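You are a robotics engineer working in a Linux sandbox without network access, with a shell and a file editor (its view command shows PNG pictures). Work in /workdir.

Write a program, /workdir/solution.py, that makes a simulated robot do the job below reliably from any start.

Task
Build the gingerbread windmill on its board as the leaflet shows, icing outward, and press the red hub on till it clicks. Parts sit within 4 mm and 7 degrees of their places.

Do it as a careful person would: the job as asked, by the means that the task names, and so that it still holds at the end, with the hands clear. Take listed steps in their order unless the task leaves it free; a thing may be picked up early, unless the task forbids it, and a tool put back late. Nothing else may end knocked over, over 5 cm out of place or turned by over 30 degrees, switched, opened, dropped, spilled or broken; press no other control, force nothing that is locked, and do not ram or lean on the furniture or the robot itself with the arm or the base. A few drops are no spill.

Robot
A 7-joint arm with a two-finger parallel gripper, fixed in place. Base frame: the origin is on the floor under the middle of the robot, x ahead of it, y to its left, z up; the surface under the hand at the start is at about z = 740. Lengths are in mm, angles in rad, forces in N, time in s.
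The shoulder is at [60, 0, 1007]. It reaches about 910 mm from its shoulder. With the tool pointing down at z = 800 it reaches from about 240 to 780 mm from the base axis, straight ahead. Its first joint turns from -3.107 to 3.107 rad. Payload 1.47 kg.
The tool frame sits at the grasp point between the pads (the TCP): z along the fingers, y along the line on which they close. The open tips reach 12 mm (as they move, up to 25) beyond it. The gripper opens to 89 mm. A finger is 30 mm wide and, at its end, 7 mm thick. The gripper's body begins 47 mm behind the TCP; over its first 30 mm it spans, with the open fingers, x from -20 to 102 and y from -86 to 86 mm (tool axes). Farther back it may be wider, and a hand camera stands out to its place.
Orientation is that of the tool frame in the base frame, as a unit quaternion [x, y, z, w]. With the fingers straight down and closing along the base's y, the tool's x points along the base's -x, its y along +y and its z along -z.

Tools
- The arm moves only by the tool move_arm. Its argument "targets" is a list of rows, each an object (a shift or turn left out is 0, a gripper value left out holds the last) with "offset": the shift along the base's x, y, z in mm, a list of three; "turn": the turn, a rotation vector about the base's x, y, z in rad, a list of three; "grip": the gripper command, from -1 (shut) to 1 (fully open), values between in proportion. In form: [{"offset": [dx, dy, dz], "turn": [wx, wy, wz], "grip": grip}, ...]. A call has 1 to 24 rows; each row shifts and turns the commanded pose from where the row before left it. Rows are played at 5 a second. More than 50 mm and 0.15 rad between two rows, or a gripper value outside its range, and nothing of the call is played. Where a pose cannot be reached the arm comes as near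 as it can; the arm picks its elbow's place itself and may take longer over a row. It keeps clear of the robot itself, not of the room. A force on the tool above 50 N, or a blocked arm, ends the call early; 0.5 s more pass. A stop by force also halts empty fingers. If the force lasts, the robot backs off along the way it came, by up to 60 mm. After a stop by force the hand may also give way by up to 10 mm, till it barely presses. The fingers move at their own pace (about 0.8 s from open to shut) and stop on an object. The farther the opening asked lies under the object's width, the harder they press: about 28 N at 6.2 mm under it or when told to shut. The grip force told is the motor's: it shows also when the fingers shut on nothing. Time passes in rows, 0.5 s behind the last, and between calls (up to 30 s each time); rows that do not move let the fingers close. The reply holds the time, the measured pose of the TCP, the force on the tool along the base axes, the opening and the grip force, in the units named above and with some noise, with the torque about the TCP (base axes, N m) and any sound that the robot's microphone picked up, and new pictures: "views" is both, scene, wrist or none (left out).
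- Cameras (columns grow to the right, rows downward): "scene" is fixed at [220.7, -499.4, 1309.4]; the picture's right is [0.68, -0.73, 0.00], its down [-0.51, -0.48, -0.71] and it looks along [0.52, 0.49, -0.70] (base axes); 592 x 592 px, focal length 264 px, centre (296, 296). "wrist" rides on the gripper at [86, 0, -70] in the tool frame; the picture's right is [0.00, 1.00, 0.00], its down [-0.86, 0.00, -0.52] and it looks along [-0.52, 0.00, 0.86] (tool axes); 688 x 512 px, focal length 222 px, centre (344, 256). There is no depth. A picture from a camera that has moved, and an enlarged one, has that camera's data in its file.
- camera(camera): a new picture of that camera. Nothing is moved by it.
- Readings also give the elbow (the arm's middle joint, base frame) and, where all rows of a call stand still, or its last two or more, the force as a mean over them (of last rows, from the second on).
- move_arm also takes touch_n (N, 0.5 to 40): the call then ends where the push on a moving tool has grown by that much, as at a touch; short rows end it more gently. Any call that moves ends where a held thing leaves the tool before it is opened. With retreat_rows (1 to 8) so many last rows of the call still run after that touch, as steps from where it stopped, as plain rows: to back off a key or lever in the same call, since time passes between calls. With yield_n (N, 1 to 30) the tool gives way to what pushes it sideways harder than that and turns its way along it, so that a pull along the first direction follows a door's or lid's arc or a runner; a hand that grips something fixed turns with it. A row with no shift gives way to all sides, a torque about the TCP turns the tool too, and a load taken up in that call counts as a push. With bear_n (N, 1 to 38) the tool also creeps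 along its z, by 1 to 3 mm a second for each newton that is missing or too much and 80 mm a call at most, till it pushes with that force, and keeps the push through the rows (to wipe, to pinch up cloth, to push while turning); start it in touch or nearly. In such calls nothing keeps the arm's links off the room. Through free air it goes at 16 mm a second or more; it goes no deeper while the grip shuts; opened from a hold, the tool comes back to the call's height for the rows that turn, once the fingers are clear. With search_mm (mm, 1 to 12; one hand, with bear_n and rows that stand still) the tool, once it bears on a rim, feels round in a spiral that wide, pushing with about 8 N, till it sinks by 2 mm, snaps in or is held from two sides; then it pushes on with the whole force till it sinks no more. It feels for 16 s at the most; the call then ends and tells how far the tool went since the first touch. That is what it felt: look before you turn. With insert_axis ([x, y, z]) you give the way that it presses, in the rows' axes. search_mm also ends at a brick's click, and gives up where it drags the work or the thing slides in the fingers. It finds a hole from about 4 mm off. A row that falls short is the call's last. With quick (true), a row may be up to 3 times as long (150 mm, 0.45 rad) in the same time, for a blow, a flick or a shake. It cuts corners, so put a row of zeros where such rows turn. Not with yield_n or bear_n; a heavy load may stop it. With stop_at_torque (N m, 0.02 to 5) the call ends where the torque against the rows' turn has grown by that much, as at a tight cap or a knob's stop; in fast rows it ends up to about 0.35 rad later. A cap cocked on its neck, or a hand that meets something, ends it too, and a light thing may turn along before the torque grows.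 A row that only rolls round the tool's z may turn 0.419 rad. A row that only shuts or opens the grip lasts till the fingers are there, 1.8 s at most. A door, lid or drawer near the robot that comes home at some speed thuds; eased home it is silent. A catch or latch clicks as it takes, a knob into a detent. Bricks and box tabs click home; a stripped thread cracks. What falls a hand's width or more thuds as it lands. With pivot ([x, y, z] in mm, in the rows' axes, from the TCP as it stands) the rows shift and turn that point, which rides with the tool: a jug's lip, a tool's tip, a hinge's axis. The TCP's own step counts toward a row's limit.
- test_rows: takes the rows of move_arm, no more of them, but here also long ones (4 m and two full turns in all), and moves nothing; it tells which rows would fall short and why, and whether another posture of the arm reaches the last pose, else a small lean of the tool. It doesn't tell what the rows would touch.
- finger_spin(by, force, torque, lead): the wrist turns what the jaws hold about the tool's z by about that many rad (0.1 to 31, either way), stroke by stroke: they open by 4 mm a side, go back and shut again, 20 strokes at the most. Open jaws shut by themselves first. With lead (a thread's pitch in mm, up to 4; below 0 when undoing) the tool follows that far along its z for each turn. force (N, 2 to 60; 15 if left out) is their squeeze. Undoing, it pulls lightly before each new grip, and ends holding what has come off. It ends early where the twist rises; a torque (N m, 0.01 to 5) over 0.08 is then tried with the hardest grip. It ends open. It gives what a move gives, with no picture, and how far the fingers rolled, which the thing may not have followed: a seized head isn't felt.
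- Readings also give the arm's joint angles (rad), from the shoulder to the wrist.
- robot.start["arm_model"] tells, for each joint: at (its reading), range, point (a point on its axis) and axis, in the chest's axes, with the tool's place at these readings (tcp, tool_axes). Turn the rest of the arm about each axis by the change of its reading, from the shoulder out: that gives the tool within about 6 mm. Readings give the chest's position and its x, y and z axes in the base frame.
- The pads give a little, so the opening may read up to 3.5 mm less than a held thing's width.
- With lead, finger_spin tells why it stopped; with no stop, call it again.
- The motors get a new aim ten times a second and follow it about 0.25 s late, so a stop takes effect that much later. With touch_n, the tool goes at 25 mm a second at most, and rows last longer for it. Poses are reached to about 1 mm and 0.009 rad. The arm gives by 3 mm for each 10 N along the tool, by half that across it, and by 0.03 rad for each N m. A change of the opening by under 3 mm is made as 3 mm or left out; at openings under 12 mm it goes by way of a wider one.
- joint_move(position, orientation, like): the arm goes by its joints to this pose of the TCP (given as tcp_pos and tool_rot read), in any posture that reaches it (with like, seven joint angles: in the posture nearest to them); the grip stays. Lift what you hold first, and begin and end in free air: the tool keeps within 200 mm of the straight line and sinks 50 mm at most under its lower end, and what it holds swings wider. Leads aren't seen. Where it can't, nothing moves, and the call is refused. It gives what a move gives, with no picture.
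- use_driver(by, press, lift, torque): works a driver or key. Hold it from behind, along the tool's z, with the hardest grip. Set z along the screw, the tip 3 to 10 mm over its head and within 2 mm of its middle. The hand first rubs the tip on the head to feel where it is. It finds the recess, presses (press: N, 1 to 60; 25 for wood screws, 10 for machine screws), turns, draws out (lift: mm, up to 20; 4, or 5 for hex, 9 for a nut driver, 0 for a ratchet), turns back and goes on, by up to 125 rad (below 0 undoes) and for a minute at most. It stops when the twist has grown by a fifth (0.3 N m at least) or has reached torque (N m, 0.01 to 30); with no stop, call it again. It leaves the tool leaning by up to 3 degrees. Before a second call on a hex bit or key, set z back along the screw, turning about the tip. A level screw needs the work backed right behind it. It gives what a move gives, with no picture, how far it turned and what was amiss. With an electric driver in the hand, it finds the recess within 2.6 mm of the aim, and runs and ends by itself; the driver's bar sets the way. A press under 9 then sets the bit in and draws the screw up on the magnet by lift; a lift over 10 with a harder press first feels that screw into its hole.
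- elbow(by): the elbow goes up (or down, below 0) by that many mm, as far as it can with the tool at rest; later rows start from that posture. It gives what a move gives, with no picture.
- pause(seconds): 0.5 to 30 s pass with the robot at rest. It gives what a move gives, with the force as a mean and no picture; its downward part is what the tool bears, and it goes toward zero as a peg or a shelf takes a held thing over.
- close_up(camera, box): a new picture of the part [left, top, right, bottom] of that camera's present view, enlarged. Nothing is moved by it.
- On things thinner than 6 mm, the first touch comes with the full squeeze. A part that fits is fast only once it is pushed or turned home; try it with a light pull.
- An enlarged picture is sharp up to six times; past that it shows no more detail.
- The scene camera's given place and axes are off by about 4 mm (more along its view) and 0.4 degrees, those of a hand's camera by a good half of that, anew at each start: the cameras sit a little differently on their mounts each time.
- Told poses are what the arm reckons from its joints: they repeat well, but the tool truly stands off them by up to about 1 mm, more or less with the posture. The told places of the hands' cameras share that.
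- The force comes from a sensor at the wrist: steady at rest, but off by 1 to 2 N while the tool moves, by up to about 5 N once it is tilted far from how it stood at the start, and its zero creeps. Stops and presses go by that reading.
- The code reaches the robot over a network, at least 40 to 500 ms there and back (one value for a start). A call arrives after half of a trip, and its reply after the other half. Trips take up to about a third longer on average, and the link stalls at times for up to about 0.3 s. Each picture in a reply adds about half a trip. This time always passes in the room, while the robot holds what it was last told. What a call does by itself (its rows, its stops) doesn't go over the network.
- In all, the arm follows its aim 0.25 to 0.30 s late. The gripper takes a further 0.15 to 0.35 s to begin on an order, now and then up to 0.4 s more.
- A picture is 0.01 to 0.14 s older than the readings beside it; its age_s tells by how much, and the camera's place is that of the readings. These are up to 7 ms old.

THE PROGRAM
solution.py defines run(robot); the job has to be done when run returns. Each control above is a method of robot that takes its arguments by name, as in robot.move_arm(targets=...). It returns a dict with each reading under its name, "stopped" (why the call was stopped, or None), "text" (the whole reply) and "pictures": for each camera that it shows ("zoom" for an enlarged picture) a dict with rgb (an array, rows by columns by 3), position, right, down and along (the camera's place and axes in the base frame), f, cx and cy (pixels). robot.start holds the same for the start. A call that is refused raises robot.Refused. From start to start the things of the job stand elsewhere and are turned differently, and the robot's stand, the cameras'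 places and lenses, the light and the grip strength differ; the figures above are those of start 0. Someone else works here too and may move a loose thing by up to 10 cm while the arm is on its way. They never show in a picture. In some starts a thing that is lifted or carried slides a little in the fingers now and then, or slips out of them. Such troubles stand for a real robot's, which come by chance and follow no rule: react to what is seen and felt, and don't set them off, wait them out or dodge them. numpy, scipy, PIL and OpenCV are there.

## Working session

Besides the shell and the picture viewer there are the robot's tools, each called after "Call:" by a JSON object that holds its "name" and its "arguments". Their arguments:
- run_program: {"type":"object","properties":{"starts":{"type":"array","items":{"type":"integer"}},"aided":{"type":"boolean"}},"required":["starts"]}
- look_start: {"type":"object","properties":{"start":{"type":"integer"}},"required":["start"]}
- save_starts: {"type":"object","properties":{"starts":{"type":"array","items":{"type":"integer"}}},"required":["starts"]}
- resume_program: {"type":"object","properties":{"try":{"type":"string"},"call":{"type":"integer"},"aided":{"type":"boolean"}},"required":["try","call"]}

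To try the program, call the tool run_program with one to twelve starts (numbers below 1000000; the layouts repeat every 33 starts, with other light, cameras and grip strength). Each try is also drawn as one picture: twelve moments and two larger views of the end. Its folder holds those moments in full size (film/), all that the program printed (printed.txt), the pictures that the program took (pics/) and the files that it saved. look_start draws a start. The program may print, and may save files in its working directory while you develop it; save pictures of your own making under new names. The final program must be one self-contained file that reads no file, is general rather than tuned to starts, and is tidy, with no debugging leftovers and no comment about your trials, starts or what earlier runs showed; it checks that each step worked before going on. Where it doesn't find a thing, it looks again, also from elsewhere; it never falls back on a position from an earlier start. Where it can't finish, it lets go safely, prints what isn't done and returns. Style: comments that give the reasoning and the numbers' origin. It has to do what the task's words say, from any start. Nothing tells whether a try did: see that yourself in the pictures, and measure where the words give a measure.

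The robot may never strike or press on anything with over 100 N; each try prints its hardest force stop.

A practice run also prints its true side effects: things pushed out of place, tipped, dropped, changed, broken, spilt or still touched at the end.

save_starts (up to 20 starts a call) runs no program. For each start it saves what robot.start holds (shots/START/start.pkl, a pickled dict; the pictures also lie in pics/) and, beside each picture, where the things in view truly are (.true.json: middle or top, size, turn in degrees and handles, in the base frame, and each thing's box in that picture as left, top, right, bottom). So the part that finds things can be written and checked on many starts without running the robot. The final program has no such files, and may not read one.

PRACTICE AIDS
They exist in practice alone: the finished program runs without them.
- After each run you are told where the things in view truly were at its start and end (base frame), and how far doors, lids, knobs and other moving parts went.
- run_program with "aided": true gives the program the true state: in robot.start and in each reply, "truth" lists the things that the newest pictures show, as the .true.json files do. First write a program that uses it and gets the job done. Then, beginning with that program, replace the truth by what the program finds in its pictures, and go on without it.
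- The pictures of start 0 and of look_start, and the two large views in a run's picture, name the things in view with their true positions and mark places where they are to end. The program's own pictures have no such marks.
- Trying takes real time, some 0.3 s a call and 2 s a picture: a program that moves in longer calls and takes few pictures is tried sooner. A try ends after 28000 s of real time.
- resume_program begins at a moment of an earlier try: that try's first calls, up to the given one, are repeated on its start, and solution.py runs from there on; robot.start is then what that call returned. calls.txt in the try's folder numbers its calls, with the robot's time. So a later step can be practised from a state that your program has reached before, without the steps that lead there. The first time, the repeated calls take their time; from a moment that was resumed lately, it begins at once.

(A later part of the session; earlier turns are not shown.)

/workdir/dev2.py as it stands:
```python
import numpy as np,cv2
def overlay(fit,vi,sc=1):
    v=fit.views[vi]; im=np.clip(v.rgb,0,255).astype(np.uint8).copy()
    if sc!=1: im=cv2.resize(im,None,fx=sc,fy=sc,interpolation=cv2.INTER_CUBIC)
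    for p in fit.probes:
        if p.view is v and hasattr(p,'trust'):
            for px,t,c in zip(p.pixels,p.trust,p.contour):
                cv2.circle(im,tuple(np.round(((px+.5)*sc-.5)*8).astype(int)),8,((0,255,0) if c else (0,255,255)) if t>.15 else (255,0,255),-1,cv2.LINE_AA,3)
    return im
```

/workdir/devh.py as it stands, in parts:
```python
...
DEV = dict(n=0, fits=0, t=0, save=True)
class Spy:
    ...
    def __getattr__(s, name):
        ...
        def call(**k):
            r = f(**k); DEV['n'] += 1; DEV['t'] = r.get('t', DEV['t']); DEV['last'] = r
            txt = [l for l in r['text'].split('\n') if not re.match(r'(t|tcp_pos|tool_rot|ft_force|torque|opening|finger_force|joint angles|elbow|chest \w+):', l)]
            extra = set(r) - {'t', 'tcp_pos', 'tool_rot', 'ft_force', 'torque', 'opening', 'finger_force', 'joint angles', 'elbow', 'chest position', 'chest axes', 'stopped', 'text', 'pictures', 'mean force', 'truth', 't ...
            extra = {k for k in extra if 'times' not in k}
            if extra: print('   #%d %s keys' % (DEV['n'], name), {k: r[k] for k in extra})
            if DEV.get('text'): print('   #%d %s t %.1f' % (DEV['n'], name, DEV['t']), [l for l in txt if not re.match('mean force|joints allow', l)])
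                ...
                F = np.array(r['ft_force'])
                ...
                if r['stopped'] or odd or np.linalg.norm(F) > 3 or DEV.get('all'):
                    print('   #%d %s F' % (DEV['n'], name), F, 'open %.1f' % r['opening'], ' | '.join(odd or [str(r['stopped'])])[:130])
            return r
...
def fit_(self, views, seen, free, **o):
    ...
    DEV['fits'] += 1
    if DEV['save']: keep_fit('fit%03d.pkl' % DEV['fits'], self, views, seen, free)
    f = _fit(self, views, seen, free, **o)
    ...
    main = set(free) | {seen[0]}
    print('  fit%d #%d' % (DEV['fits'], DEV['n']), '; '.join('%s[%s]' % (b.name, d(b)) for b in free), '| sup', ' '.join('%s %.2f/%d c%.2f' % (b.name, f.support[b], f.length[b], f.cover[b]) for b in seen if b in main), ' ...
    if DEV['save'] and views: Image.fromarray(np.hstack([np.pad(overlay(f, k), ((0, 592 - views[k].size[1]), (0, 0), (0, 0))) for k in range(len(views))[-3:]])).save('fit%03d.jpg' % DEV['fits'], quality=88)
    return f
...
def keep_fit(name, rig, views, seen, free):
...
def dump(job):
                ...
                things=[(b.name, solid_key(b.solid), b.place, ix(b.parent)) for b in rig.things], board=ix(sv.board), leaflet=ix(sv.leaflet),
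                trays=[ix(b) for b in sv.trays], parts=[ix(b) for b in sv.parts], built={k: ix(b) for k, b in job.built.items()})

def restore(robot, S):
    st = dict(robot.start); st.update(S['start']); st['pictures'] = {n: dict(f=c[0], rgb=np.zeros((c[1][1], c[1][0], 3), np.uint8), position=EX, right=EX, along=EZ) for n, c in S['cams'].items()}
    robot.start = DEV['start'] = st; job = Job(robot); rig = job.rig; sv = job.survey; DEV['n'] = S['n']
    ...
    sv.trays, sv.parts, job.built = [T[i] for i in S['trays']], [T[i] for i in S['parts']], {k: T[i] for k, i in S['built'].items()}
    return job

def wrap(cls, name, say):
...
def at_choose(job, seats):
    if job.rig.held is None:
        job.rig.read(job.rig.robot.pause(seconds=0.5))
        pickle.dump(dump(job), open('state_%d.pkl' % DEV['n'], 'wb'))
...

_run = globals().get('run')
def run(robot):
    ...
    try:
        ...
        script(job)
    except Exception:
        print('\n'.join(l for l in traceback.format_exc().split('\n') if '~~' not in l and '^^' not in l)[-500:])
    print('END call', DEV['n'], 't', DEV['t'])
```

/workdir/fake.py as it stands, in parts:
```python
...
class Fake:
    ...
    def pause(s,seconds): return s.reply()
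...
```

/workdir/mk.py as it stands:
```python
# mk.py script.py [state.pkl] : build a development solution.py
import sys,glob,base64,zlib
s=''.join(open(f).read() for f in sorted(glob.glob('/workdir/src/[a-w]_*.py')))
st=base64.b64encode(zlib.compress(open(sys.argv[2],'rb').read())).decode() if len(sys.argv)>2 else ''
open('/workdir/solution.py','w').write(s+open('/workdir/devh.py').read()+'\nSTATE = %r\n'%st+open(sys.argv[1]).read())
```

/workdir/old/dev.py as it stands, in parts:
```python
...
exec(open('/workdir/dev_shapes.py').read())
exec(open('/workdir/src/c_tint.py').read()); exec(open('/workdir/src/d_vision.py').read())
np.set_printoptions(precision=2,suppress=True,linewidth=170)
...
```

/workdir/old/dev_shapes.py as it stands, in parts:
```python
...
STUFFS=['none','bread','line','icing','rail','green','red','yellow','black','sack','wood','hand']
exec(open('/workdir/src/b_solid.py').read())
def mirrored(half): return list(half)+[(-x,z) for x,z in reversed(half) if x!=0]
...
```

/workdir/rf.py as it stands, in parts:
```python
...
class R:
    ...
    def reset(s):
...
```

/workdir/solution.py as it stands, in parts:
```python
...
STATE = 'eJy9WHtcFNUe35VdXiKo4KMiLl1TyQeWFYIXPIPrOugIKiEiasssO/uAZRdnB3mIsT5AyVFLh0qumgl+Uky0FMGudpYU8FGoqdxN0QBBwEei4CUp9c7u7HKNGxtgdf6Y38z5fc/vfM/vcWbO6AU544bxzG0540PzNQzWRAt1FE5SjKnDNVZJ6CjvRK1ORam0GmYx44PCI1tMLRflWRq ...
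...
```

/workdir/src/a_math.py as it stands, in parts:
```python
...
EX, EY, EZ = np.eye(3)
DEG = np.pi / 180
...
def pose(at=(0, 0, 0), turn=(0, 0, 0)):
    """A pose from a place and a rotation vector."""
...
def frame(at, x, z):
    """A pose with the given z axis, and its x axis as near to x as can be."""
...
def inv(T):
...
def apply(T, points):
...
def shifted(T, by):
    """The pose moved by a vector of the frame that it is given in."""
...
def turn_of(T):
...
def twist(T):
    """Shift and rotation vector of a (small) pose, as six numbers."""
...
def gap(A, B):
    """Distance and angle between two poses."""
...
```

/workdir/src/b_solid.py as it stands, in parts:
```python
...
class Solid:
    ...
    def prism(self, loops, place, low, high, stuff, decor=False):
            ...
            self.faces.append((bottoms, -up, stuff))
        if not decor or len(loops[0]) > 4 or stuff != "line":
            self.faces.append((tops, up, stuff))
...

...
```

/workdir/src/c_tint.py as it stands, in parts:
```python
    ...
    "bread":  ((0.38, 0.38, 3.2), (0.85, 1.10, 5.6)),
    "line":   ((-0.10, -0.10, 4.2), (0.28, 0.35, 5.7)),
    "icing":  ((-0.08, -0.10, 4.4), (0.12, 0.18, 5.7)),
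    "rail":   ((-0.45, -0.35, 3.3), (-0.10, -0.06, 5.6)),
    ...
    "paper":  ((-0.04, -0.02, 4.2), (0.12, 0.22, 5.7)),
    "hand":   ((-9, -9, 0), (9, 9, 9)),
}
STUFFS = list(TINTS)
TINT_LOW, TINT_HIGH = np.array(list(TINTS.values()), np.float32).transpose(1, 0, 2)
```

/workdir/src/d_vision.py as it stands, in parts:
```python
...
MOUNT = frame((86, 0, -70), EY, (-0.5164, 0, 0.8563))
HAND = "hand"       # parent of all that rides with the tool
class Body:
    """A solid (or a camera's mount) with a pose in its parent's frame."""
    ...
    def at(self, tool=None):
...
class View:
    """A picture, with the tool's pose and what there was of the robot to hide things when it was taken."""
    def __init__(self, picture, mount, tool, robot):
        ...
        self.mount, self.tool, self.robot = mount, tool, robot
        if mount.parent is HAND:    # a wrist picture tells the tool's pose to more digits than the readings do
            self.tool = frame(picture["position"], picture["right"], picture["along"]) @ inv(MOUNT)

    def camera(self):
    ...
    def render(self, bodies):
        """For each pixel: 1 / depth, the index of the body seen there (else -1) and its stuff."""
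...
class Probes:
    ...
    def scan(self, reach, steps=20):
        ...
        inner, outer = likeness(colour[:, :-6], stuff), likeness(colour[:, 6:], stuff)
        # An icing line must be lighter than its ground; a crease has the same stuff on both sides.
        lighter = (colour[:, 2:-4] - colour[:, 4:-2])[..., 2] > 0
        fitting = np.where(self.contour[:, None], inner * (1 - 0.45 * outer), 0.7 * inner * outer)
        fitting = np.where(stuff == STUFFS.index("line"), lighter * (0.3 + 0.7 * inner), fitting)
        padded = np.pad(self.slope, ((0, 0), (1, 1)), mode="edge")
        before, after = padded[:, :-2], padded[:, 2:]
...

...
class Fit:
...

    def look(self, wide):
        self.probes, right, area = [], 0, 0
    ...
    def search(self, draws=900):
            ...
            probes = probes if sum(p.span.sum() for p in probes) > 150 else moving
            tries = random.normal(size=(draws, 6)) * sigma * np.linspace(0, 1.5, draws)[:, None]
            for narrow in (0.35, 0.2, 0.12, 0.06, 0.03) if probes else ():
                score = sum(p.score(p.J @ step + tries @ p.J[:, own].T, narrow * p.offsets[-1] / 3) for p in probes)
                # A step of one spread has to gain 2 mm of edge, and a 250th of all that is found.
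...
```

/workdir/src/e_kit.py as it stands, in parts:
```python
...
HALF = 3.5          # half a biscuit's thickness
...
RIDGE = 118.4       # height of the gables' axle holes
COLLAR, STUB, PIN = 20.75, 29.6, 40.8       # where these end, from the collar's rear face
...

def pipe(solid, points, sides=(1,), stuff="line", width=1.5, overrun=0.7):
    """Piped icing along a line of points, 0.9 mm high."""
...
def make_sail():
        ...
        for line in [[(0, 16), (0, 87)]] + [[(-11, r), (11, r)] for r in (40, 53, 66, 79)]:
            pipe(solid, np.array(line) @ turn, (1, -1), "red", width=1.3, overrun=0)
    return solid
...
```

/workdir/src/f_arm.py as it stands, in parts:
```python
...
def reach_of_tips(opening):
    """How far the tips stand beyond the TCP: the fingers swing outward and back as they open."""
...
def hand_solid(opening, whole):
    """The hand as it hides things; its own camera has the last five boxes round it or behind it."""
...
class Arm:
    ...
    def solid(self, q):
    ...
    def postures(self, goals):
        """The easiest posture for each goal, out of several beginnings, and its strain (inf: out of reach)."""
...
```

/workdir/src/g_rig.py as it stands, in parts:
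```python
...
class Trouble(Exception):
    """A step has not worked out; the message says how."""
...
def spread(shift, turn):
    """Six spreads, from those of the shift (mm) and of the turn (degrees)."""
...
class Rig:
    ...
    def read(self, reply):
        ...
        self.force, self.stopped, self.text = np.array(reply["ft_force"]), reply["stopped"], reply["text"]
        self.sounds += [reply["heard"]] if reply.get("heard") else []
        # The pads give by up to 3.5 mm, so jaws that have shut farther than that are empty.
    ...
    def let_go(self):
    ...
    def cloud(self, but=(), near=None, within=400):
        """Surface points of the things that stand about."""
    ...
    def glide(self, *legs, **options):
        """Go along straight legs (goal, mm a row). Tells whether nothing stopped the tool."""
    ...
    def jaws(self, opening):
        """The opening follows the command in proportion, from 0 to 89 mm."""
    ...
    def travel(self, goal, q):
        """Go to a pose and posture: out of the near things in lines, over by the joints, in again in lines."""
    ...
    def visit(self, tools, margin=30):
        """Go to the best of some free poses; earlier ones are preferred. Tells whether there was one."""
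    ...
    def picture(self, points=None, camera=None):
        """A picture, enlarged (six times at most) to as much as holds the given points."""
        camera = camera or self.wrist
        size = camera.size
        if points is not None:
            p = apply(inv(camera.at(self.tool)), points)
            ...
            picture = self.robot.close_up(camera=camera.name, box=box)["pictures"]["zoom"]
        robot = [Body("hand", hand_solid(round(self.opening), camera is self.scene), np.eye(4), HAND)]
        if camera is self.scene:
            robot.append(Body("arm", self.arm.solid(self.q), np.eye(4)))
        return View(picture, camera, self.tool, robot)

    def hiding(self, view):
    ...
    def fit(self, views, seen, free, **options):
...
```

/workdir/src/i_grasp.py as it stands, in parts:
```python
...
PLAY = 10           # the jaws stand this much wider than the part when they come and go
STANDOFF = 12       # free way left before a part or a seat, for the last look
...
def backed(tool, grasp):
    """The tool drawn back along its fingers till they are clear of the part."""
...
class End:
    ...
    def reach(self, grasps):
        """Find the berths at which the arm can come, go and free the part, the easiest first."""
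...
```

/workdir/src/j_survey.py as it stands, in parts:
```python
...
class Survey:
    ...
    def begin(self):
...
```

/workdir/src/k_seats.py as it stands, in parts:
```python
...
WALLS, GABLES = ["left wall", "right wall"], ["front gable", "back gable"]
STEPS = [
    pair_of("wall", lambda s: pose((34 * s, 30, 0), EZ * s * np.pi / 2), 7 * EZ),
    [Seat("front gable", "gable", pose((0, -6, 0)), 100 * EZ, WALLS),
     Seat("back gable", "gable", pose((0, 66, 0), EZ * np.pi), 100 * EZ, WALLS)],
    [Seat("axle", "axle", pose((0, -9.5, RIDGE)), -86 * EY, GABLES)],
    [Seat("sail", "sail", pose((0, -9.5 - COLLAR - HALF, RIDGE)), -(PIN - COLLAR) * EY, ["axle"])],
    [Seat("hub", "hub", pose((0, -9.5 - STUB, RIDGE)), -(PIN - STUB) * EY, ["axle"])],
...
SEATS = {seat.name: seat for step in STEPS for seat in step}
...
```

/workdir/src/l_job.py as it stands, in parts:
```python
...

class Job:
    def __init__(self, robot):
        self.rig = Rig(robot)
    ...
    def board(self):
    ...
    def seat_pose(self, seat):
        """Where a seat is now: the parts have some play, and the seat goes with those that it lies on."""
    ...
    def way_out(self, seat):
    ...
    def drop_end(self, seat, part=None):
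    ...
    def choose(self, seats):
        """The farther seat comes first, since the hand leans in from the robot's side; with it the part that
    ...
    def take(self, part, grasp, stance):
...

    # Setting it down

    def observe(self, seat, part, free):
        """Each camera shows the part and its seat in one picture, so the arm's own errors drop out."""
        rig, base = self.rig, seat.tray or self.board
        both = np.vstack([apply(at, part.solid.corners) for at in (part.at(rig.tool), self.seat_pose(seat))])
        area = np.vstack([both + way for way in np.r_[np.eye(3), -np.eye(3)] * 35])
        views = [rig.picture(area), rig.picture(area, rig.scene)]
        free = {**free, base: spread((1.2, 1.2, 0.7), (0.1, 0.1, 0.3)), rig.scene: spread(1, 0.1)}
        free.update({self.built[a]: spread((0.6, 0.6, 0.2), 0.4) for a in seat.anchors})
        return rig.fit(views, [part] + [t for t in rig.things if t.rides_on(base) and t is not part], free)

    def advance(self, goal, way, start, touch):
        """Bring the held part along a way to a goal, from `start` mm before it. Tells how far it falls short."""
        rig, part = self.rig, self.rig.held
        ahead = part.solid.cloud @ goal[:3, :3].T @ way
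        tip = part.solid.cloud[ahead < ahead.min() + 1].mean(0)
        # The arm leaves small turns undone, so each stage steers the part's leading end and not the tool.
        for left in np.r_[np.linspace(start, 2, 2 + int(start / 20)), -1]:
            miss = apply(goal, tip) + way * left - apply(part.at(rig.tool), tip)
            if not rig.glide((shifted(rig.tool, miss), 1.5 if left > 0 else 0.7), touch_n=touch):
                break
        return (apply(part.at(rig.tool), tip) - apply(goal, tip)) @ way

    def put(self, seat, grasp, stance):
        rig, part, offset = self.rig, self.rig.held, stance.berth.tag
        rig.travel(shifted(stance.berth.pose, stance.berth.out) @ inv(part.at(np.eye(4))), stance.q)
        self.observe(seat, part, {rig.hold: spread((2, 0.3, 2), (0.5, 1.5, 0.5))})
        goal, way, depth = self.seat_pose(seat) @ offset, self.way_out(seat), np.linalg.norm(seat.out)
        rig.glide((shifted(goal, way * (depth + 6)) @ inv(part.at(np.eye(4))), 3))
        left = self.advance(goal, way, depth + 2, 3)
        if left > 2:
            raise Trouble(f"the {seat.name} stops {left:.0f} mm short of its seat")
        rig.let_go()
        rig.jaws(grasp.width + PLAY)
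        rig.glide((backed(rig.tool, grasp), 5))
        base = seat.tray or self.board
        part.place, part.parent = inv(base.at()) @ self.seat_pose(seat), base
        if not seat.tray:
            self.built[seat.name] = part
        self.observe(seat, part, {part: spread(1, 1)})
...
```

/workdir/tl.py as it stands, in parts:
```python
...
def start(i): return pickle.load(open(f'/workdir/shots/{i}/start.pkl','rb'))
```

View /workdir/v/m.png

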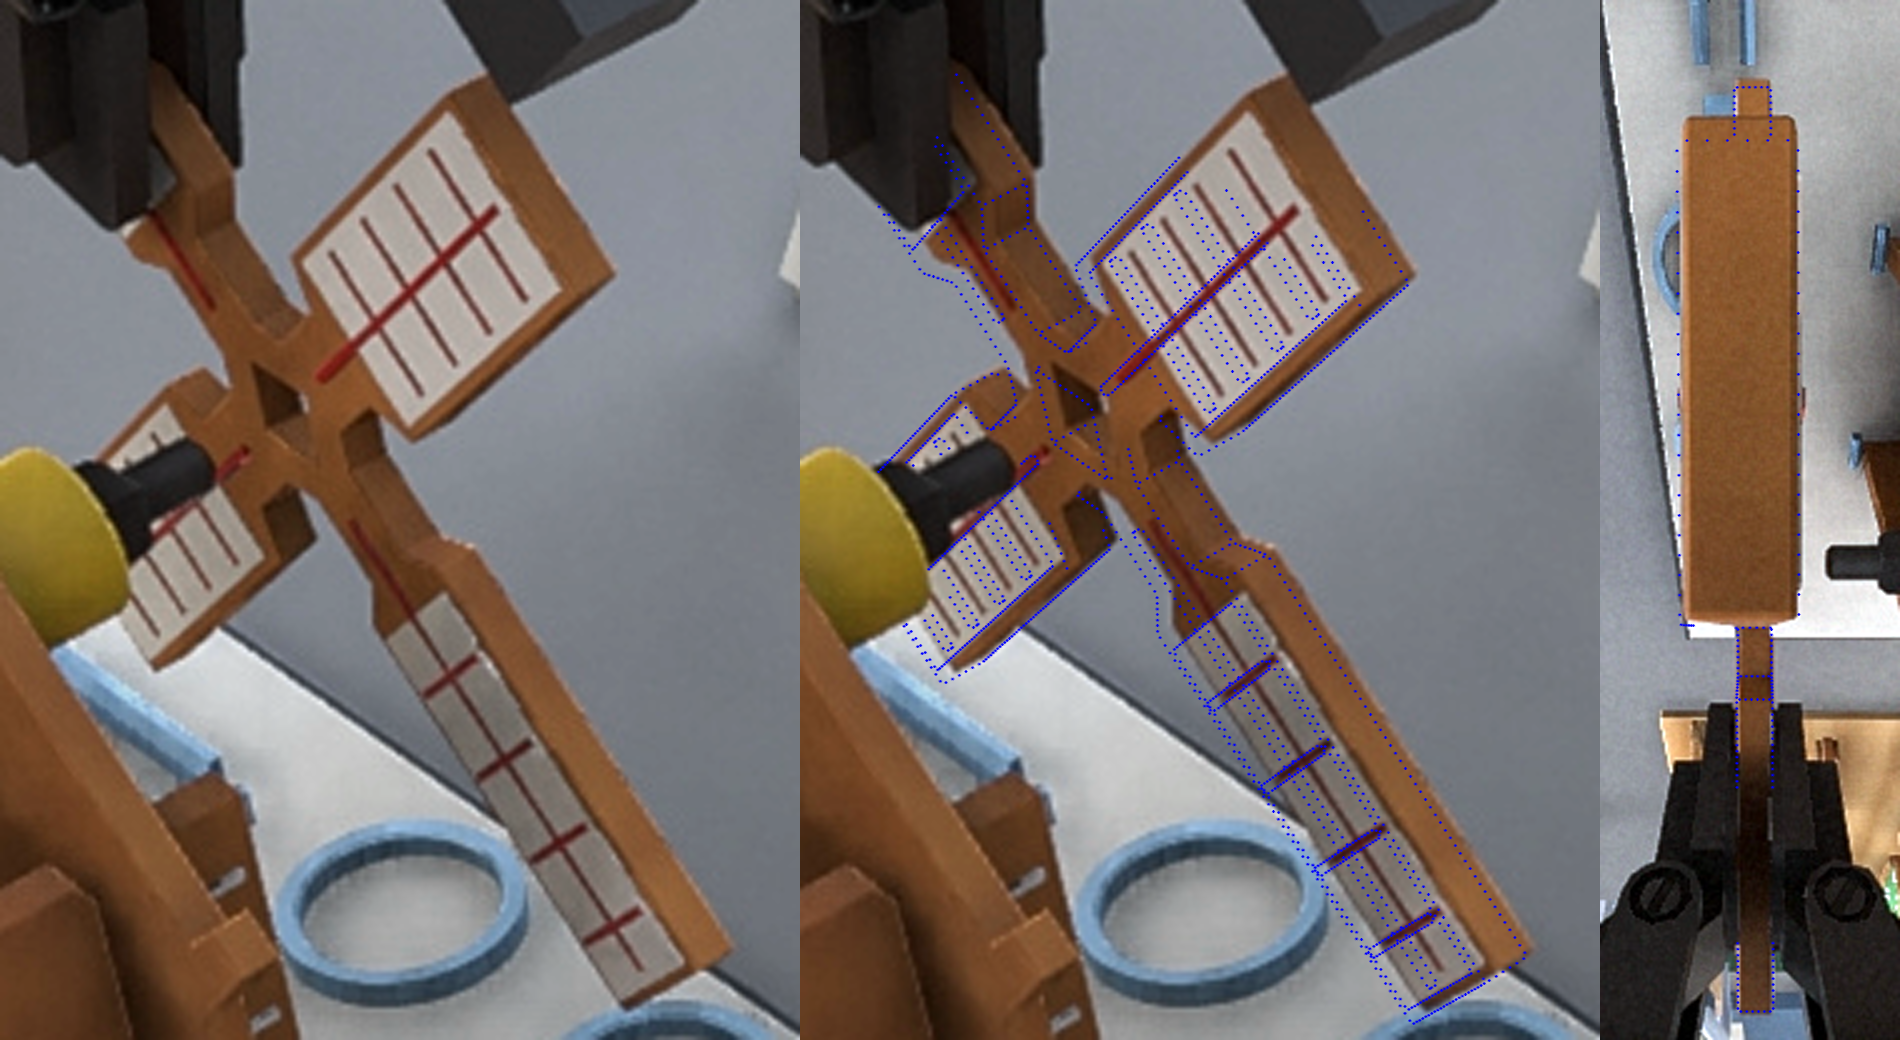

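```bash
cd /workdir && cat > t7.py <<'E'
from rf import *
for f in sorted(glob.glob('runs/01[456]_start0/fit*.pkl')+glob.glob('runs/020_start0/fit*.pkl')):
    r=R(f)
    if len(r.views)==2: print(f[5:8],f[-7:-4],r.seen[0].name,twist(inv(r.views[1].tool)@r.views[0].tool)*[1,1,1,57.3,57.3,57.3])
print(twist(inv(MOUNT)@r.by['wrist'].place)*[1,1,1,57.3,57.3,57.3])
E
python3 t7.py; ls runs/016_start0/pics | head -12; cat runs/016_start0/pics/$(ls runs/016_start0/pics | grep json | sed -n 2p)
```

```text
015 002 axle [ 0.57  0.13 -0.11 -0.11 -0.09  0.06]
015 003 axle [ 0.67  0.72 -0.2  -0.07 -0.07  0.08]
016 002 sail [ 0.   -1.11 -0.57 -0.09 -0.01 -0.04]
016 003 sail [ 0.2  -1.25 -0.69 -0.03  0.02 -0.08]
016 005 hub [ 0.43  0.12  0.2  -0.09 -0.11 -0.05]
016 006 hub [ 0.44 -0.12 -0.03 -0.08 -0.03  0.05]
016 008 hub [ 0.76  0.56 -0.13 -0.05 -0.08 -0.02]
016 009 hub [ 0.74  0.5  -0.45 -0.01 -0.08  0.06]
020 001 hub [-0.74  0.84  0.29 -0.01 -0.11 -0.02]
020 003 roof [-1.25 -0.55 -0.51  0.02 -0.04  0.02]
020 004 roof [-1.56 -0.38 -0.54  0.09 -0.08  0.03]
020 006 roof [ 0.34  0.16 -0.19 -0.06  0.01  0.07]
020 007 roof [ 0.53  0.24  0.1  -0.11 -0.03 -0.05]
020 009 stick [ 0.34  0.51 -0.02 -0.04 -0.16  0.  ]
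020 010 stick [ 0.42  0.38 -0.03 -0.03 -0.16  0.02]
020 012 fork [-0.45  0.98 -0.17  0.04 -0.04  0.03]
[ 1.25 -1.54 -3.52 -0.03 -0.08  0.19]
200_wrist.json
200_wrist.png
210_wrist.json
210_wrist.png
211_zoom.json
211_zoom.png
220_zoom.json
220_zoom.png
221_zoom.json
221_zoom.png
228_zoom.json
228_zoom.png
{"position": [523.8, -26.3, 967.9], "right": [-1.0, -0.0092, -0.0011], "down": [-0.0073, 0.6969, 0.7171], "along": [-0.0059, 0.7171, -0.697], "f": 221.9, "cx": 344.0, "cy": 256.0, "age_s": 0.022}
```

```bash
cd /workdir && cat > t7.py <<'E'
from rf import *
A=[];y=[];W=[]
for f in sorted(glob.glob('runs/01[456]_start0/fit*.pkl')+glob.glob('runs/020_start0/fit*.pkl')):
    r=R(f)
    if len(r.views)==2:
        T,C=r.views[1].tool,r.views[0].tool@MOUNT
        A.append(np.c_[np.eye(3),T[:3,:3]]); y.append(C[:3,3]-apply(T,MOUNT[:3,3])); W.append(turn_of(C@inv(T@MOUNT))*57.3)
        print(r.seen[0].name,T[:3,3],T[:3,0],y[-1],W[-1])
A=np.vstack(A)
for y in (y,W):
    y=np.concatenate(y); x=np.linalg.lstsq(A,y,rcond=None)[0]; print(x,'rms',np.std(A@x-y))
for i in range(8):
    s=start(i); p=s['pictures']['wrist']; T=pose(s['tcp_pos'],Rotation.from_quat(s['tool_rot']).as_rotvec()); C=frame(p['position'],p['right'],p['along'])
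    m=s['arm_model']; print(i,twist(inv(T@MOUNT)@C)*[1,1,1,57.3,57.3,57.3],(inv(T)@C)[:3,3],s['tcp_pos'],np.array(m['tcp'])+s['chest position'])
E
python3 t7.py
```

```text
axle [588.9  44.5 888.8] [ 0.98  0.   -0.18] [ 0.66 -0.09 -0.13] [-0.11  0.09 -0.04]
axle [493.5  46.1 921.3] [ 0.98 -0.   -0.18] [ 0.76 -0.75 -0.04] [-0.08  0.07 -0.06]
sail [521.8  74.8 921.5] [ 0.01 -0.97 -0.25] [ 1.28 -0.14  0.54] [0.01 0.08 0.06]
sail [489.   64.8 964.8] [ 0.01 -0.97 -0.25] [ 1.42 -0.32  0.66] [-0.02  0.01  0.08]
hub [ 609.  -319.   818.2] [ 0.91 -0.41  0.  ] [ 0.55 -0.18 -0.37] [-0.03  0.14  0.05]
hub [ 609.9 -318.6  824.1] [ 0.91 -0.41 -0.01] [ 0.5  -0.06 -0.02] [-0.06  0.06 -0.05]
hub [543.3  46.8 887.5] [ 0.98  0.01 -0.18] [ 0.85 -0.45 -0.15] [-0.05  0.08  0.03]
hub [524.5  47.6 920.1] [ 0.98  0.02 -0.17] [ 0.9  -0.57  0.18] [-0.02  0.08 -0.06]
hub [486.   45.8 939.2] [-0.01  1.    0.  ] [ 0.81 -0.59 -0.46] [-0.11 -0.01  0.02]
roof [425.8  58.4 925.2] [-1.   -0.02 -0.01] [ 1.21 -0.64  0.03] [-0.02 -0.02 -0.05]
roof [427.1  29.6 938.8] [-1.   -0.03  0.01] [ 1.48 -0.4   0.16] [-0.09 -0.04 -0.07]
roof [427.5  22.7 937.4] [ 1.    0.01 -0.01] [ 0.33 -0.06  0.28] [-0.06 -0.05 -0.05]
roof [426.7  40.9 950.8] [ 1.    0.01 -0.01] [ 0.56 -0.09 -0.11] [-0.11  0.04  0.03]
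stick [425.   43.  954.3] [1.   0.02 0.01] [ 0.54 -0.46 -0.21] [-0.04  0.16 -0.  ]
stick [425.8  44.  956.8] [ 1.    0.02 -0.  ] [ 0.62 -0.36 -0.2 ] [-0.04  0.15 -0.02]
fork [407.8 149.4 837.7] [-0.01  1.   -0.01] [ 1.08 -0.39  0.12] [-0.04  0.04 -0.03]
[ 1.   -0.34 -0.37 -0.36  0.   -0.38] rms 0.22264054570579167
[-0.05  0.02  0.05 -0.01 -0.07  0.05] rms 0.04130625447766154
0 [-0.33  1.18  0.36  0.   -0.06 -0.02] [ 84.8   -0.33 -70.3 ] [363.5, 161.9, 1072.1] [ 363.3  161.7 1071.9]
1 [ 0.27  1.68  0.58 -0.02  0.03 -0.  ] [ 84.26   0.27 -70.37] [372.9, 119.0, 1046.7] [ 373.   119.  1046.6]
2 [-0.3   1.3   0.55 -0.   -0.02 -0.04] [ 84.6  -0.3 -70.2] [100.5, 420.7, 1082.2] [ 100.5  420.9 1082.1]
3 [-0.7   1.06  0.17 -0.11 -0.01  0.11] [ 85.   -0.7 -70.4] [67.3, 470.8, 1054.5] [  67.4  470.8 1054.6]
4 [-0.7   0.7   0.19 -0.09 -0.09  0.05] [ 85.3  -0.7 -70.2] [447.6, -118.1, 1033.4] [ 447.6 -118.1 1033.3]
5 [-1.23  0.25  0.15 -0.06  0.12  0.07] [ 85.7   -1.23 -70.  ] [397.0, 45.0, 1084.9] [ 397.    44.8 1084.7]
6 [ 0.4  -0.19 -0.46 -0.02  0.09  0.09] [ 86.4   0.4 -70.3] [459.5, 57.2, 1042.9] [ 459.3   57.  1043. ]
7 [ 0.17 -0.24 -0.38 -0.    0.    0.05] [ 86.4    0.17 -70.2 ] [451.0, 104.9, 1010.2] [ 450.9  104.7 1010. ]
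```

```bash
cd /workdir
python3 - <<'E'
def sub(f,a,b):
    s=open(f).read(); assert a in s,(f,a); open(f,'w').write(s.replace(a,b))
sub('src/d_vision.py','''        if mount.parent is HAND:    # a wrist picture tells the tool's pose to more digits than the readings do
            self.tool = frame(picture["position"], picture["right"], picture["along"]) @ inv(MOUNT)
''','')
sub('src/d_vision.py','''        # An icing line must be lighter than its ground; a crease has the same stuff on both sides.
        lighter = (colour[:, 2:-4] - colour[:, 4:-2])[..., 2] > 0
        fitting = np.where(self.contour[:, None], inner * (1 - 0.45 * outer), 0.7 * inner * outer)
        fitting = np.where(stuff == STUFFS.index("line"), lighter * (0.3 + 0.7 * inner), fitting)
''','''        # A crease has the same stuff on both sides. Piping is too thin to show its full colour,
        # but is lighter than its ground if white, and darker if red.
        fitting = np.where(self.contour[:, None], inner * (1 - 0.45 * outer), 0.7 * inner * outer)
        lighter = (colour[:, 2:-4] - colour[:, 4:-2])[..., 2] > 0
        for name, light in (("white piping", True), ("red piping", False)):
            fitting = np.where(stuff == STUFFS.index(name), (lighter == light) * (0.3 + 0.7 * inner), fitting)
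''')
sub('src/c_tint.py','''    "line":   ((-0.10, -0.10, 4.2), (0.28, 0.35, 5.7)),
''','')
sub('src/c_tint.py','''    "hand":   ((-9, -9, 0), (9, 9, 9)),
''','''    "hand":   ((-9, -9, 0), (9, 9, 9)),
    "white piping": ((-0.10, -0.10, 4.2), (0.28, 0.35, 5.7)),
    "red piping":   ((0.20, -0.45, 3.5), (2.00, 0.25, 5.6)),
''')
sub('src/b_solid.py','''        if not decor or len(loops[0]) > 4 or stuff != "line":''','''        if "piping" not in stuff:''')
sub('src/e_kit.py','stuff="line"','stuff="white piping"')
sub('src/e_kit.py','(1, -1), "red", width','(1, -1), "red piping", width')
sub('src/d_vision.py','''            tries = random.normal(size=(draws, 6)) * sigma * np.linspace(0, 1.5, draws)[:, None]
            for narrow in (0.35, 0.2, 0.12, 0.06, 0.03) if probes else ():
''','''            if not probes or sigma.max() < 0.5:
                continue
            tries = random.normal(size=(draws, 6)) * sigma * np.linspace(0, 1.5, draws)[:, None]
            for narrow in (0.35, 0.2, 0.12, 0.06, 0.03):
''')
sub('src/d_vision.py','''    def look(self, wide):''','''    def merit(self, body):
        """The length of contour that was found, less that which was not."""
        return (2 * self.support[body] - 1) * self.length[body]

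    def look(self, wide):''')
sub('src/g_rig.py','''        self.sounds +=''','''        self.settled = False
        self.sounds +=''')
sub('src/g_rig.py','''        camera = camera or self.wrist
        size = camera.size
''','''        if not self.settled:        # the arm creeps on for a moment after a move
            self.read(self.robot.pause(seconds=0.5))
        self.settled, camera = True, camera or self.wrist
        size = camera.size
''')
sub('src/g_rig.py','''        robot = [Body("hand", hand_solid(round(self.opening), camera is self.scene), np.eye(4), HAND)]
        if camera is self.scene:
            robot.append(Body("arm", self.arm.solid(self.q), np.eye(4)))
        return View(picture, camera, self.tool, robot)
''','''        return self.view(picture, camera, self.tool, self.q)

    def view(self, picture, camera, tool, q):
        robot = [Body("hand", hand_solid(round(self.opening), camera is self.scene), np.eye(4), HAND)]
        if camera is self.scene:
            robot.append(Body("arm", self.arm.solid(q), np.eye(4)))
        return View(picture, camera, tool, robot)

    def shown(self, tool, q):
        """The area of the held part, in pixels, that the scene camera would see with the arm in this posture."""
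        view = self.view(self.robot.start["pictures"]["scene"], self.scene, tool, q)
        return np.sum(view.render([self.held] + [t for t in self.hiding(view) if t is not self.held])[1] == 0)
''')
E
cat > t7.py <<'E'
from rf import *
FIRM,LOOSE=spread((.7,.3,.7),(.4,.5,.4)),spread((5,.5,5),(.6,7,.6))
rnd=np.random.default_rng(1)
for f in sorted(glob.glob('runs/01[456]_start0/fit*.pkl')+glob.glob('runs/020_start0/fit*.pkl')):
    r=R(f); p=r.seen[0]
    if p.parent is None or p.parent is HAND or p.parent.name!='hold': continue
    h=p.parent; r.views[0].tool=r.views[1].tool; base=[b for b in r.free if b.name in('board','tray')][0]
    out=[]
    for k in range(4):
        r.reset()
        slip=np.zeros(6) if k==0 else np.array([rnd.normal()*3,0,rnd.normal()*4,0,rnd.normal()*5*DEG,0])
        h.place=h.place@pose(slip[:3],slip[3:]); start_=h.place
        free={base:spread((1.2,1.2,.7),(.1,.1,.3)),r.by['scene']:spread(1,.05)}
        free.update({b:(spread((.6,.6,.2),.4) if b in r.free else spread(.3,.25)) for b in r.seen[1:] if b is not base and base.name=='board'}); free[h]=FIRM
        r.fit(free=free,reset=False); a=r.f; firm=h.place; h.place=start_
        r.fit(seen=[p],free={h:LOOSE},reset=False,passes=4); w=r.f
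        if k==0: ref=firm; out.append('firm%s sup %.2f doubt %s'%((twist(inv(r.was[h])@firm)*[1,1,1,57.3,57.3,57.3]).round(1),a.support[p],(w.spread[h]*[1,1,1,57.3,57.3,57.3])[[0,2,4]].round(1)))
        e=lambda T:np.linalg.norm(apply(T@p.place,p.solid.corners)-apply(ref@p.place,p.solid.corners),axis=1).max()
        out.append('[%.0f: %.0f>%.0f e%.1f]'%(e(start_),a.merit(p),w.merit(p),e(h.place)))
    print(f[5:8],f[-7:-4],p.name,' '.join(out).replace('  ',' '))
E
python3 t7.py
```

```text
014 010 wall firm[ 1.1 0.  0.2 -0.  0.1 0.1] sup 0.95 doubt [0.1 0.1 0.1] [1: 796>798 e0.0] [5: 802>796 e0.0] [8: 805>797 e0.1] [5: 802>798 e0.1]
014 013 wall firm[ 0.2 0.1 0.7 -0.1 -0.6 0.1] sup 0.93 doubt [0.1 0.1 0.1] [1: 1258>1258 e0.0] [6: 1252>1260 e0.0] [6: 1256>1260 e0.0] [2: 1256>1257 e0.1]
014 016 gable firm[-0.2 0.3 -0.4 -0.7 -0.2 -0.1] sup 0.66 doubt [0.2 0.2 0.2] [2: 300>297 e0.1] [3: 303>264 e0.5] [15: -23>270 e4.9] [13: 223>302 e2.2]
014 019 gable firm[ 0.5 -0.1 -0.2 -0.5 0.2 0.1] sup 0.89 doubt [0.2 0.2 0.1] [1: 1130>1114 e0.3] [3: 1143>1130 e0.2] [9: 955>1020 e3.2] [14: -125>1074 e1.6]
015 002 axle firm[ 1.7 -0.3 0.1 -0.1 0.2 -1.1] sup 0.86 doubt [0.2 0.2 0.2] [3: 284>286 e0.2] [8: -234>286 e0.2] [12: -225>284 e0.3] [6: 114>289 e0.4]
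016 002 sail firm[ 0.8 -0.1 -1.1 -0.  0.1 0. ] sup 0.83 doubt [0.1 0.2 0.1] [2: 978>972 e0.1] [8: 981>973 e0.1] [6: 988>987 e0.1] [12: 985>984 e0.1]
016 005 hub firm[ 0.3 -0. -0.2 0.  0.  0. ] sup 0.70 doubt [1.1 0.3 6.6] [0: 43>43 e0.2] [7: 11>44 e1.2] [5: -39>43 e0.5] [3: 39>42 e1.5]
016 008 hub firm[ 0.5 -0.  0.3 0.  0.  0. ] sup 0.73 doubt [0.9 1.6 4.7] [1: 40>40 e0.7] [4: 1>40 e0.7] [3: 35>40 e1.3] [5: -62>40 e0.8]
020 003 roof firm[-0.1 0.1 -0.6 -0.  0.2 -0. ] sup 0.69 doubt [0.4 0.8 0.5] [1: 93>78 e0.7] [5: 120>89 e0.3] [9: 35>77 e0.9] [5: 24>67 e1.5]
020 006 roof firm[-0.5 0. -0.7 -0.1 0.3 0. ] sup 0.91 doubt [0.1 0. 0.1] [1: 1477>1475 e0.1] [13: 1366>1472 e0.3] [8: 1461>1473 e0.1] [5: 1479>1477 e0.1]
020 009 stick firm[-0.6 0.  0.5 0.  0.1 0.1] sup 0.82 doubt [0.1 0.1 0.1] [1: 407>403 e0.0] [3: 406>405 e0.0] [14: -331>401 e0.1] [7: -166>401 e0.1]
020 012 fork firm[0. 0. 0.1 0. 0.2 0. ] sup 0.60 doubt [0.6 0.6 0.7] [0: 37>47 e0.6] [7: -41>42 e0.6] [7: 11>52 e0.9] [9: -11>-47 e8.0]
```

```bash
cd /workdir && python3 - <<'E'
def sub(f,a,b):
    s=open(f).read(); assert a in s,(f,a); open(f,'w').write(s.replace(a,b))
s=open('src/l_job.py').read()
a=s.index("    # Setting it down")
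s=s[:a]+'''    # Setting it down

    def observe(self, seat, part, play=0.6):
        """Fit a part, held or set down, and all round its seat. Tells whether the part was made out.

        Each camera shows the part and the seat in one picture, so the arm's own errors drop out.
        """
        rig, base = self.rig, seat.tray or self.board
        both = np.vstack([apply(at, part.solid.corners) for at in (part.at(rig.tool), self.seat_pose(seat))])
        area = np.vstack([both + way for way in np.r_[np.eye(3), -np.eye(3)] * 35])
        views = [rig.picture(area), rig.picture(area, rig.scene)]
        others = [t for t in rig.things if t.parent is base and t is not part]
        free = {base: spread((1.2, 1.2, 0.7), (0.1, 0.1, 0.3)), rig.scene: spread(1, 0.05)}
        if not seat.tray:
            anchors = [self.built[a] for a in seat.anchors]
            free.update({t: spread((play, play, 0.2), 0.7 * play) if t in anchors else spread(0.3, 0.25) for t in others})
        mover, likely, possible = (rig.hold, FIRM, SLID) if part is rig.held else (part, spread(1, 1), spread(4, 5))
        before = mover.place
        fit = rig.fit(views, [part, base] + others, {**free, mover: likely})
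        # A pose farther off has to explain clearly more of the contour.
        best, mover.place = mover.place, before
        for _ in range(3):
            wide = rig.fit(views, [part], {mover: possible}, passes=4)
            if wide.merit(part) < fit.merit(part) + 5 + 0.02 * fit.length[part]:
                break
            fit, best = wide, mover.place
        mover.place = best
        return fit.support[part] > 0.45

    def present(self, seat):
        """Hold the part up over its seat, turned so that the scene camera sees much of it, and fit it there."""
        rig, part = self.rig, self.rig.held
        over = shifted(rig.tool, self.seat_pose(seat)[:3, 3] - part.at(rig.tool)[:3, 3])
        tools = np.array([shifted(over, EZ * lift) @ pose(turn=over[2, :3] * turn * DEG)
                          for lift in (70, 130, 200) for turn in (0, 30, -30, 60, -60, 90, -90)])
        q, strain = rig.arm.postures(tools)
        shown = np.array([rig.shown(T, p) if np.isfinite(s) and rig.free([T], 25) else 0
                          for T, p, s in zip(tools, q, strain)])
        if not rig.visit(tools[[k for k in np.argsort(-shown) if shown[k] > 0.6 * shown.max()]], 25):
            raise Trouble(f"the {part.name} cannot be shown to the scene camera")
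        return self.observe(seat, part)

    def advance(self, goal, way, start):
        """Bring the held part along a way to a goal, from `start` mm before it. Tells how far it falls short.

        A push from above is borne by the board; one from the side tips the house at some 2 N.
        """
        rig, part = self.rig, self.rig.held
        touch, end = (3, -1) if way[2] > 0.5 else (1.5, 0.3)
        ahead = part.solid.cloud @ goal[:3, :3].T @ way
        tip = part.solid.cloud[ahead < ahead.min() + 1].mean(0)
        stages, stalled = [*np.linspace(start, 2, 2 + int(start / 20)), end], np.inf
        while stages:
            # The arm leaves small turns undone, so each stage steers the part's leading end and not the tool.
            miss = apply(goal, tip) + way * stages[0] - apply(part.at(rig.tool), tip)
            through = rig.glide((shifted(rig.tool, miss), 1.5 if stages[1:] else 0.7), touch_n=touch)
            left = (apply(part.at(rig.tool), tip) - apply(goal, tip)) @ way
            if through:
                stages.pop(0)
            elif left < 1.5 or left > stalled - 1:
                break
            else:
                stalled = left
        return left

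    def put(self, seat, grasp, stance):
        rig, part, sure = self.rig, self.rig.held, True
        for _ in range(5):
            if not sure:
                self.present(seat)
                grasp = grasp._replace(pose=inv(part.at(np.eye(4))))
                drop = self.drop_end(seat, part)
                drop.reach([grasp])
                stance = drop.stance(grasp)
                if stance.berth is None:
                    raise Trouble(f"the {part.name} sits too badly in the fingers")
            rig.travel(shifted(stance.berth.pose, stance.berth.out) @ grasp.pose, stance.q)
            seen = self.observe(seat, part)
            slid = np.linalg.norm(apply(part.at(grasp.pose), part.solid.corners) - part.solid.corners, axis=1).max()
            sure = seen and slid < 5
            if sure:
                goal, way = self.seat_pose(seat) @ stance.berth.tag, self.way_out(seat)
                depth = np.linalg.norm(seat.out)
                before = shifted(goal, way * (depth + 6)) @ inv(part.at(np.eye(4)))
                rig.glide((before, 3))
                if self.advance(goal, way, depth + 2) < 2:
                    return self.release(seat, grasp)
                rig.glide((shifted(before, way * (STANDOFF - 6)), 3))
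                sure = False
        raise Trouble(f"the {seat.name} does not go into its place")

    def release(self, seat, grasp):
        rig, base = self.rig, seat.tray or self.board
        part = rig.let_go()
        rig.jaws(grasp.width + PLAY)
        rig.glide((backed(rig.tool, grasp), 5))
        part.place, part.parent = inv(base.at()) @ self.seat_pose(seat), base
        if not self.observe(seat, part):
            raise Trouble(f"the {seat.name} is not seen where it was set down")
        if not seat.tray:
            self.built[seat.name] = part

    def press_hub(self):
        """The house stands loose and tips at some 2 N, so the jaws pinch hub and front gable together instead.

        The tips stop 1 mm above the axle, where the front finger still has 5 mm of the hub's face.
        """
        rig = self.rig
        axle, hub, gable = (self.built[name] for name in ("axle", "hub", "front gable"))
        seat = SEATS["hub"]._replace(anchors=["axle", "sail"] + GABLES)

        def astride(height, side):
            front, back = apply(hub.at(), -16 * EY), apply(gable.at(), (0, HALF, RIDGE))
            ends = apply(inv(axle.at()), [front, back])[:, 1]
            across = np.cross(axle.at()[:3, 1], EZ) * side
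            return frame(apply(axle.at(), EY * ends.mean()) + EZ * (height + reach_of_tips(54)), across, -EZ)

        for _ in range(3):
            if "snap" in " ".join(rig.sounds):
                return
            rig.jaws(56 + PLAY)
            if not rig.visit([astride(45, side) for side in (1, -1)], margin=3):
                raise Trouble("the arm cannot get over the hub")
            side = min((1, -1), key=lambda s: gap(rig.tool, astride(45, s))[1])
            self.observe(seat, hub)
            rig.glide((astride(36, side), 4))
            if rig.glide((astride(6, side), 3), touch_n=3):
                rig.jaws(0)
            rig.jaws(56 + PLAY)
            rig.glide((astride(45, side), 5))
            self.observe(seat, hub, play=1.2)
        raise Trouble("the hub has not clicked")

    def build(self, steps=STEPS):
        for step in steps:
            while seats := [seat for seat in step if seat.name not in self.built]:
                part, seat, way = self.choose(seats)
                self.take(part, way.grasp, way.pick)
                self.put(seat, way.grasp, way.drop)
            if step[0].kind == "hub":
                self.press_hub()
'''
s=s.replace('''class Job:
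''','''FIRM = spread((0.7, 0.3, 0.7), (0.4, 0.5, 0.4))     # how well a part's pose between the pads is known when taken
SLID = spread((5, 0.5, 5), (0.6, 7, 0.6))           # and should it have slid between them


class Job:
''')
open('src/l_job.py','w').write(s)
sub('src/k_seats.py','-9.5 - COLLAR - HALF, RIDGE)), -(PIN - COLLAR) * EY','-10.2 - COLLAR - HALF, RIDGE)), -(PIN - COLLAR) * EY')
sub('devh.py',"""    print('  fit%d #%d' % (DEV['fits'], DEV['n']), '; '.join('%s[%s]' % (b.name, d(b)) for b in free), '| sup', ' '.join('%s %.2f/%d c%.2f' % (b.name, f.support[b], f.length[b], f.cover[b]) for b in seen if b in main), '%.1fs' % (time.process_time() - t))
""","""    big = lambda b: np.abs(twist(inv(was[b]) @ b.place) * [1, 1, 1, 57.3, 57.3, 57.3]).max() > .9
    print('  fit%d #%d' % (DEV['fits'], DEV['n']), '; '.join('%s[%s]' % (b.name, d(b)) for b in free if big(b) or b.name == 'hold' or b is seen[0]), '| sup', ' '.join('%s %.2f/%d c%.2f' % (b.name, f.support[b], f.length[b], f.cover[b]) for b in seen[:2]), '%.1fs' % (time.process_time() - t))
""")
sub('devh.py',"if DEV['save']: keep_fit(","save = DEV['save'] and not (len(seen) == 1 and len(views) == 2 and o.get('passes') == 4)\n    if save: keep_fit(")
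sub('devh.py',"if DEV['save'] and views:","if save and views:")
sub('devh.py',"if 'times' not in k}","if 'times' not in k and 'stopped in' not in k}")
sub('devh.py',"""' | '.join(odd or [str(r['stopped'])])[:130])""","""' | '.join(odd or [str(r['stopped'])]).replace('the force on the tool changed by as much as was asked', 'TOUCH@').split('@')[0][:150])""")
sub('devh.py',"""    except Exception:
""","""    except Exception:
        try: job.rig.picture(); job.rig.picture(apply(job.board.at(), job.board.solid.corners * 2), job.rig.scene); job.rig.picture(None, job.rig.scene)
        except Exception: pass
""")
sub('devh.py',"""_run = globals""","""wrap(Job, 'present', lambda j, seat: ' PRESENT')
_adv = Job.advance
def adv(j, *a):
    left = _adv(j, *a); print('   left %.1f open %.1f' % (left, j.rig.opening)); return left
Job.advance = adv
def report(job):
    out = []
    for n, p in job.built.items():
        d = inv(SEATS[n].pose) @ p.place
        out.append('%s %s %.0f' % (n, (SEATS[n].pose[:3, :3] @ (apply(d, p.solid.middle) - p.solid.middle)).round(1), gap(d, np.eye(4))[1] / DEG))
    print('BUILT', '; '.join(out).replace('  ', ' '))
_run = globals""")
sub('devh.py',"    print('END call'","    report(job)\n    print('END call'")
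sub('devh.py',"    if job.rig.held is None:\n        job.rig.read(job.rig.robot.pause(seconds=0.5))","    if job.rig.held is None:\n        job.rig.read(job.rig.robot.pause(seconds=0.5)); job.rig.settled = True")
sub('devh.py',"built={k: ix(b) for k, b in job.built.items()})","built={k: ix(b) for k, b in job.built.items()}, sounds=rig.sounds)")
sub('devh.py',"    return job\n","    rig.sounds = S.get('sounds', ['snap'] if 'left roof' in job.built else [])\n    return job\n")
sub('devh.py',"st['pictures'] = {n: dict(f=c[0],","st['pictures'] = {n: dict(f=c[0], cx=c[1][0] / 2, cy=c[1][1] / 2,")
E
cat > s4.py <<'E'
def script(job):
    if not STATE: job.survey.begin()
    job.build()
E
python3 mk.py s4.py runs/020_start0/state_316.pkl
```

```text
(no output)
```

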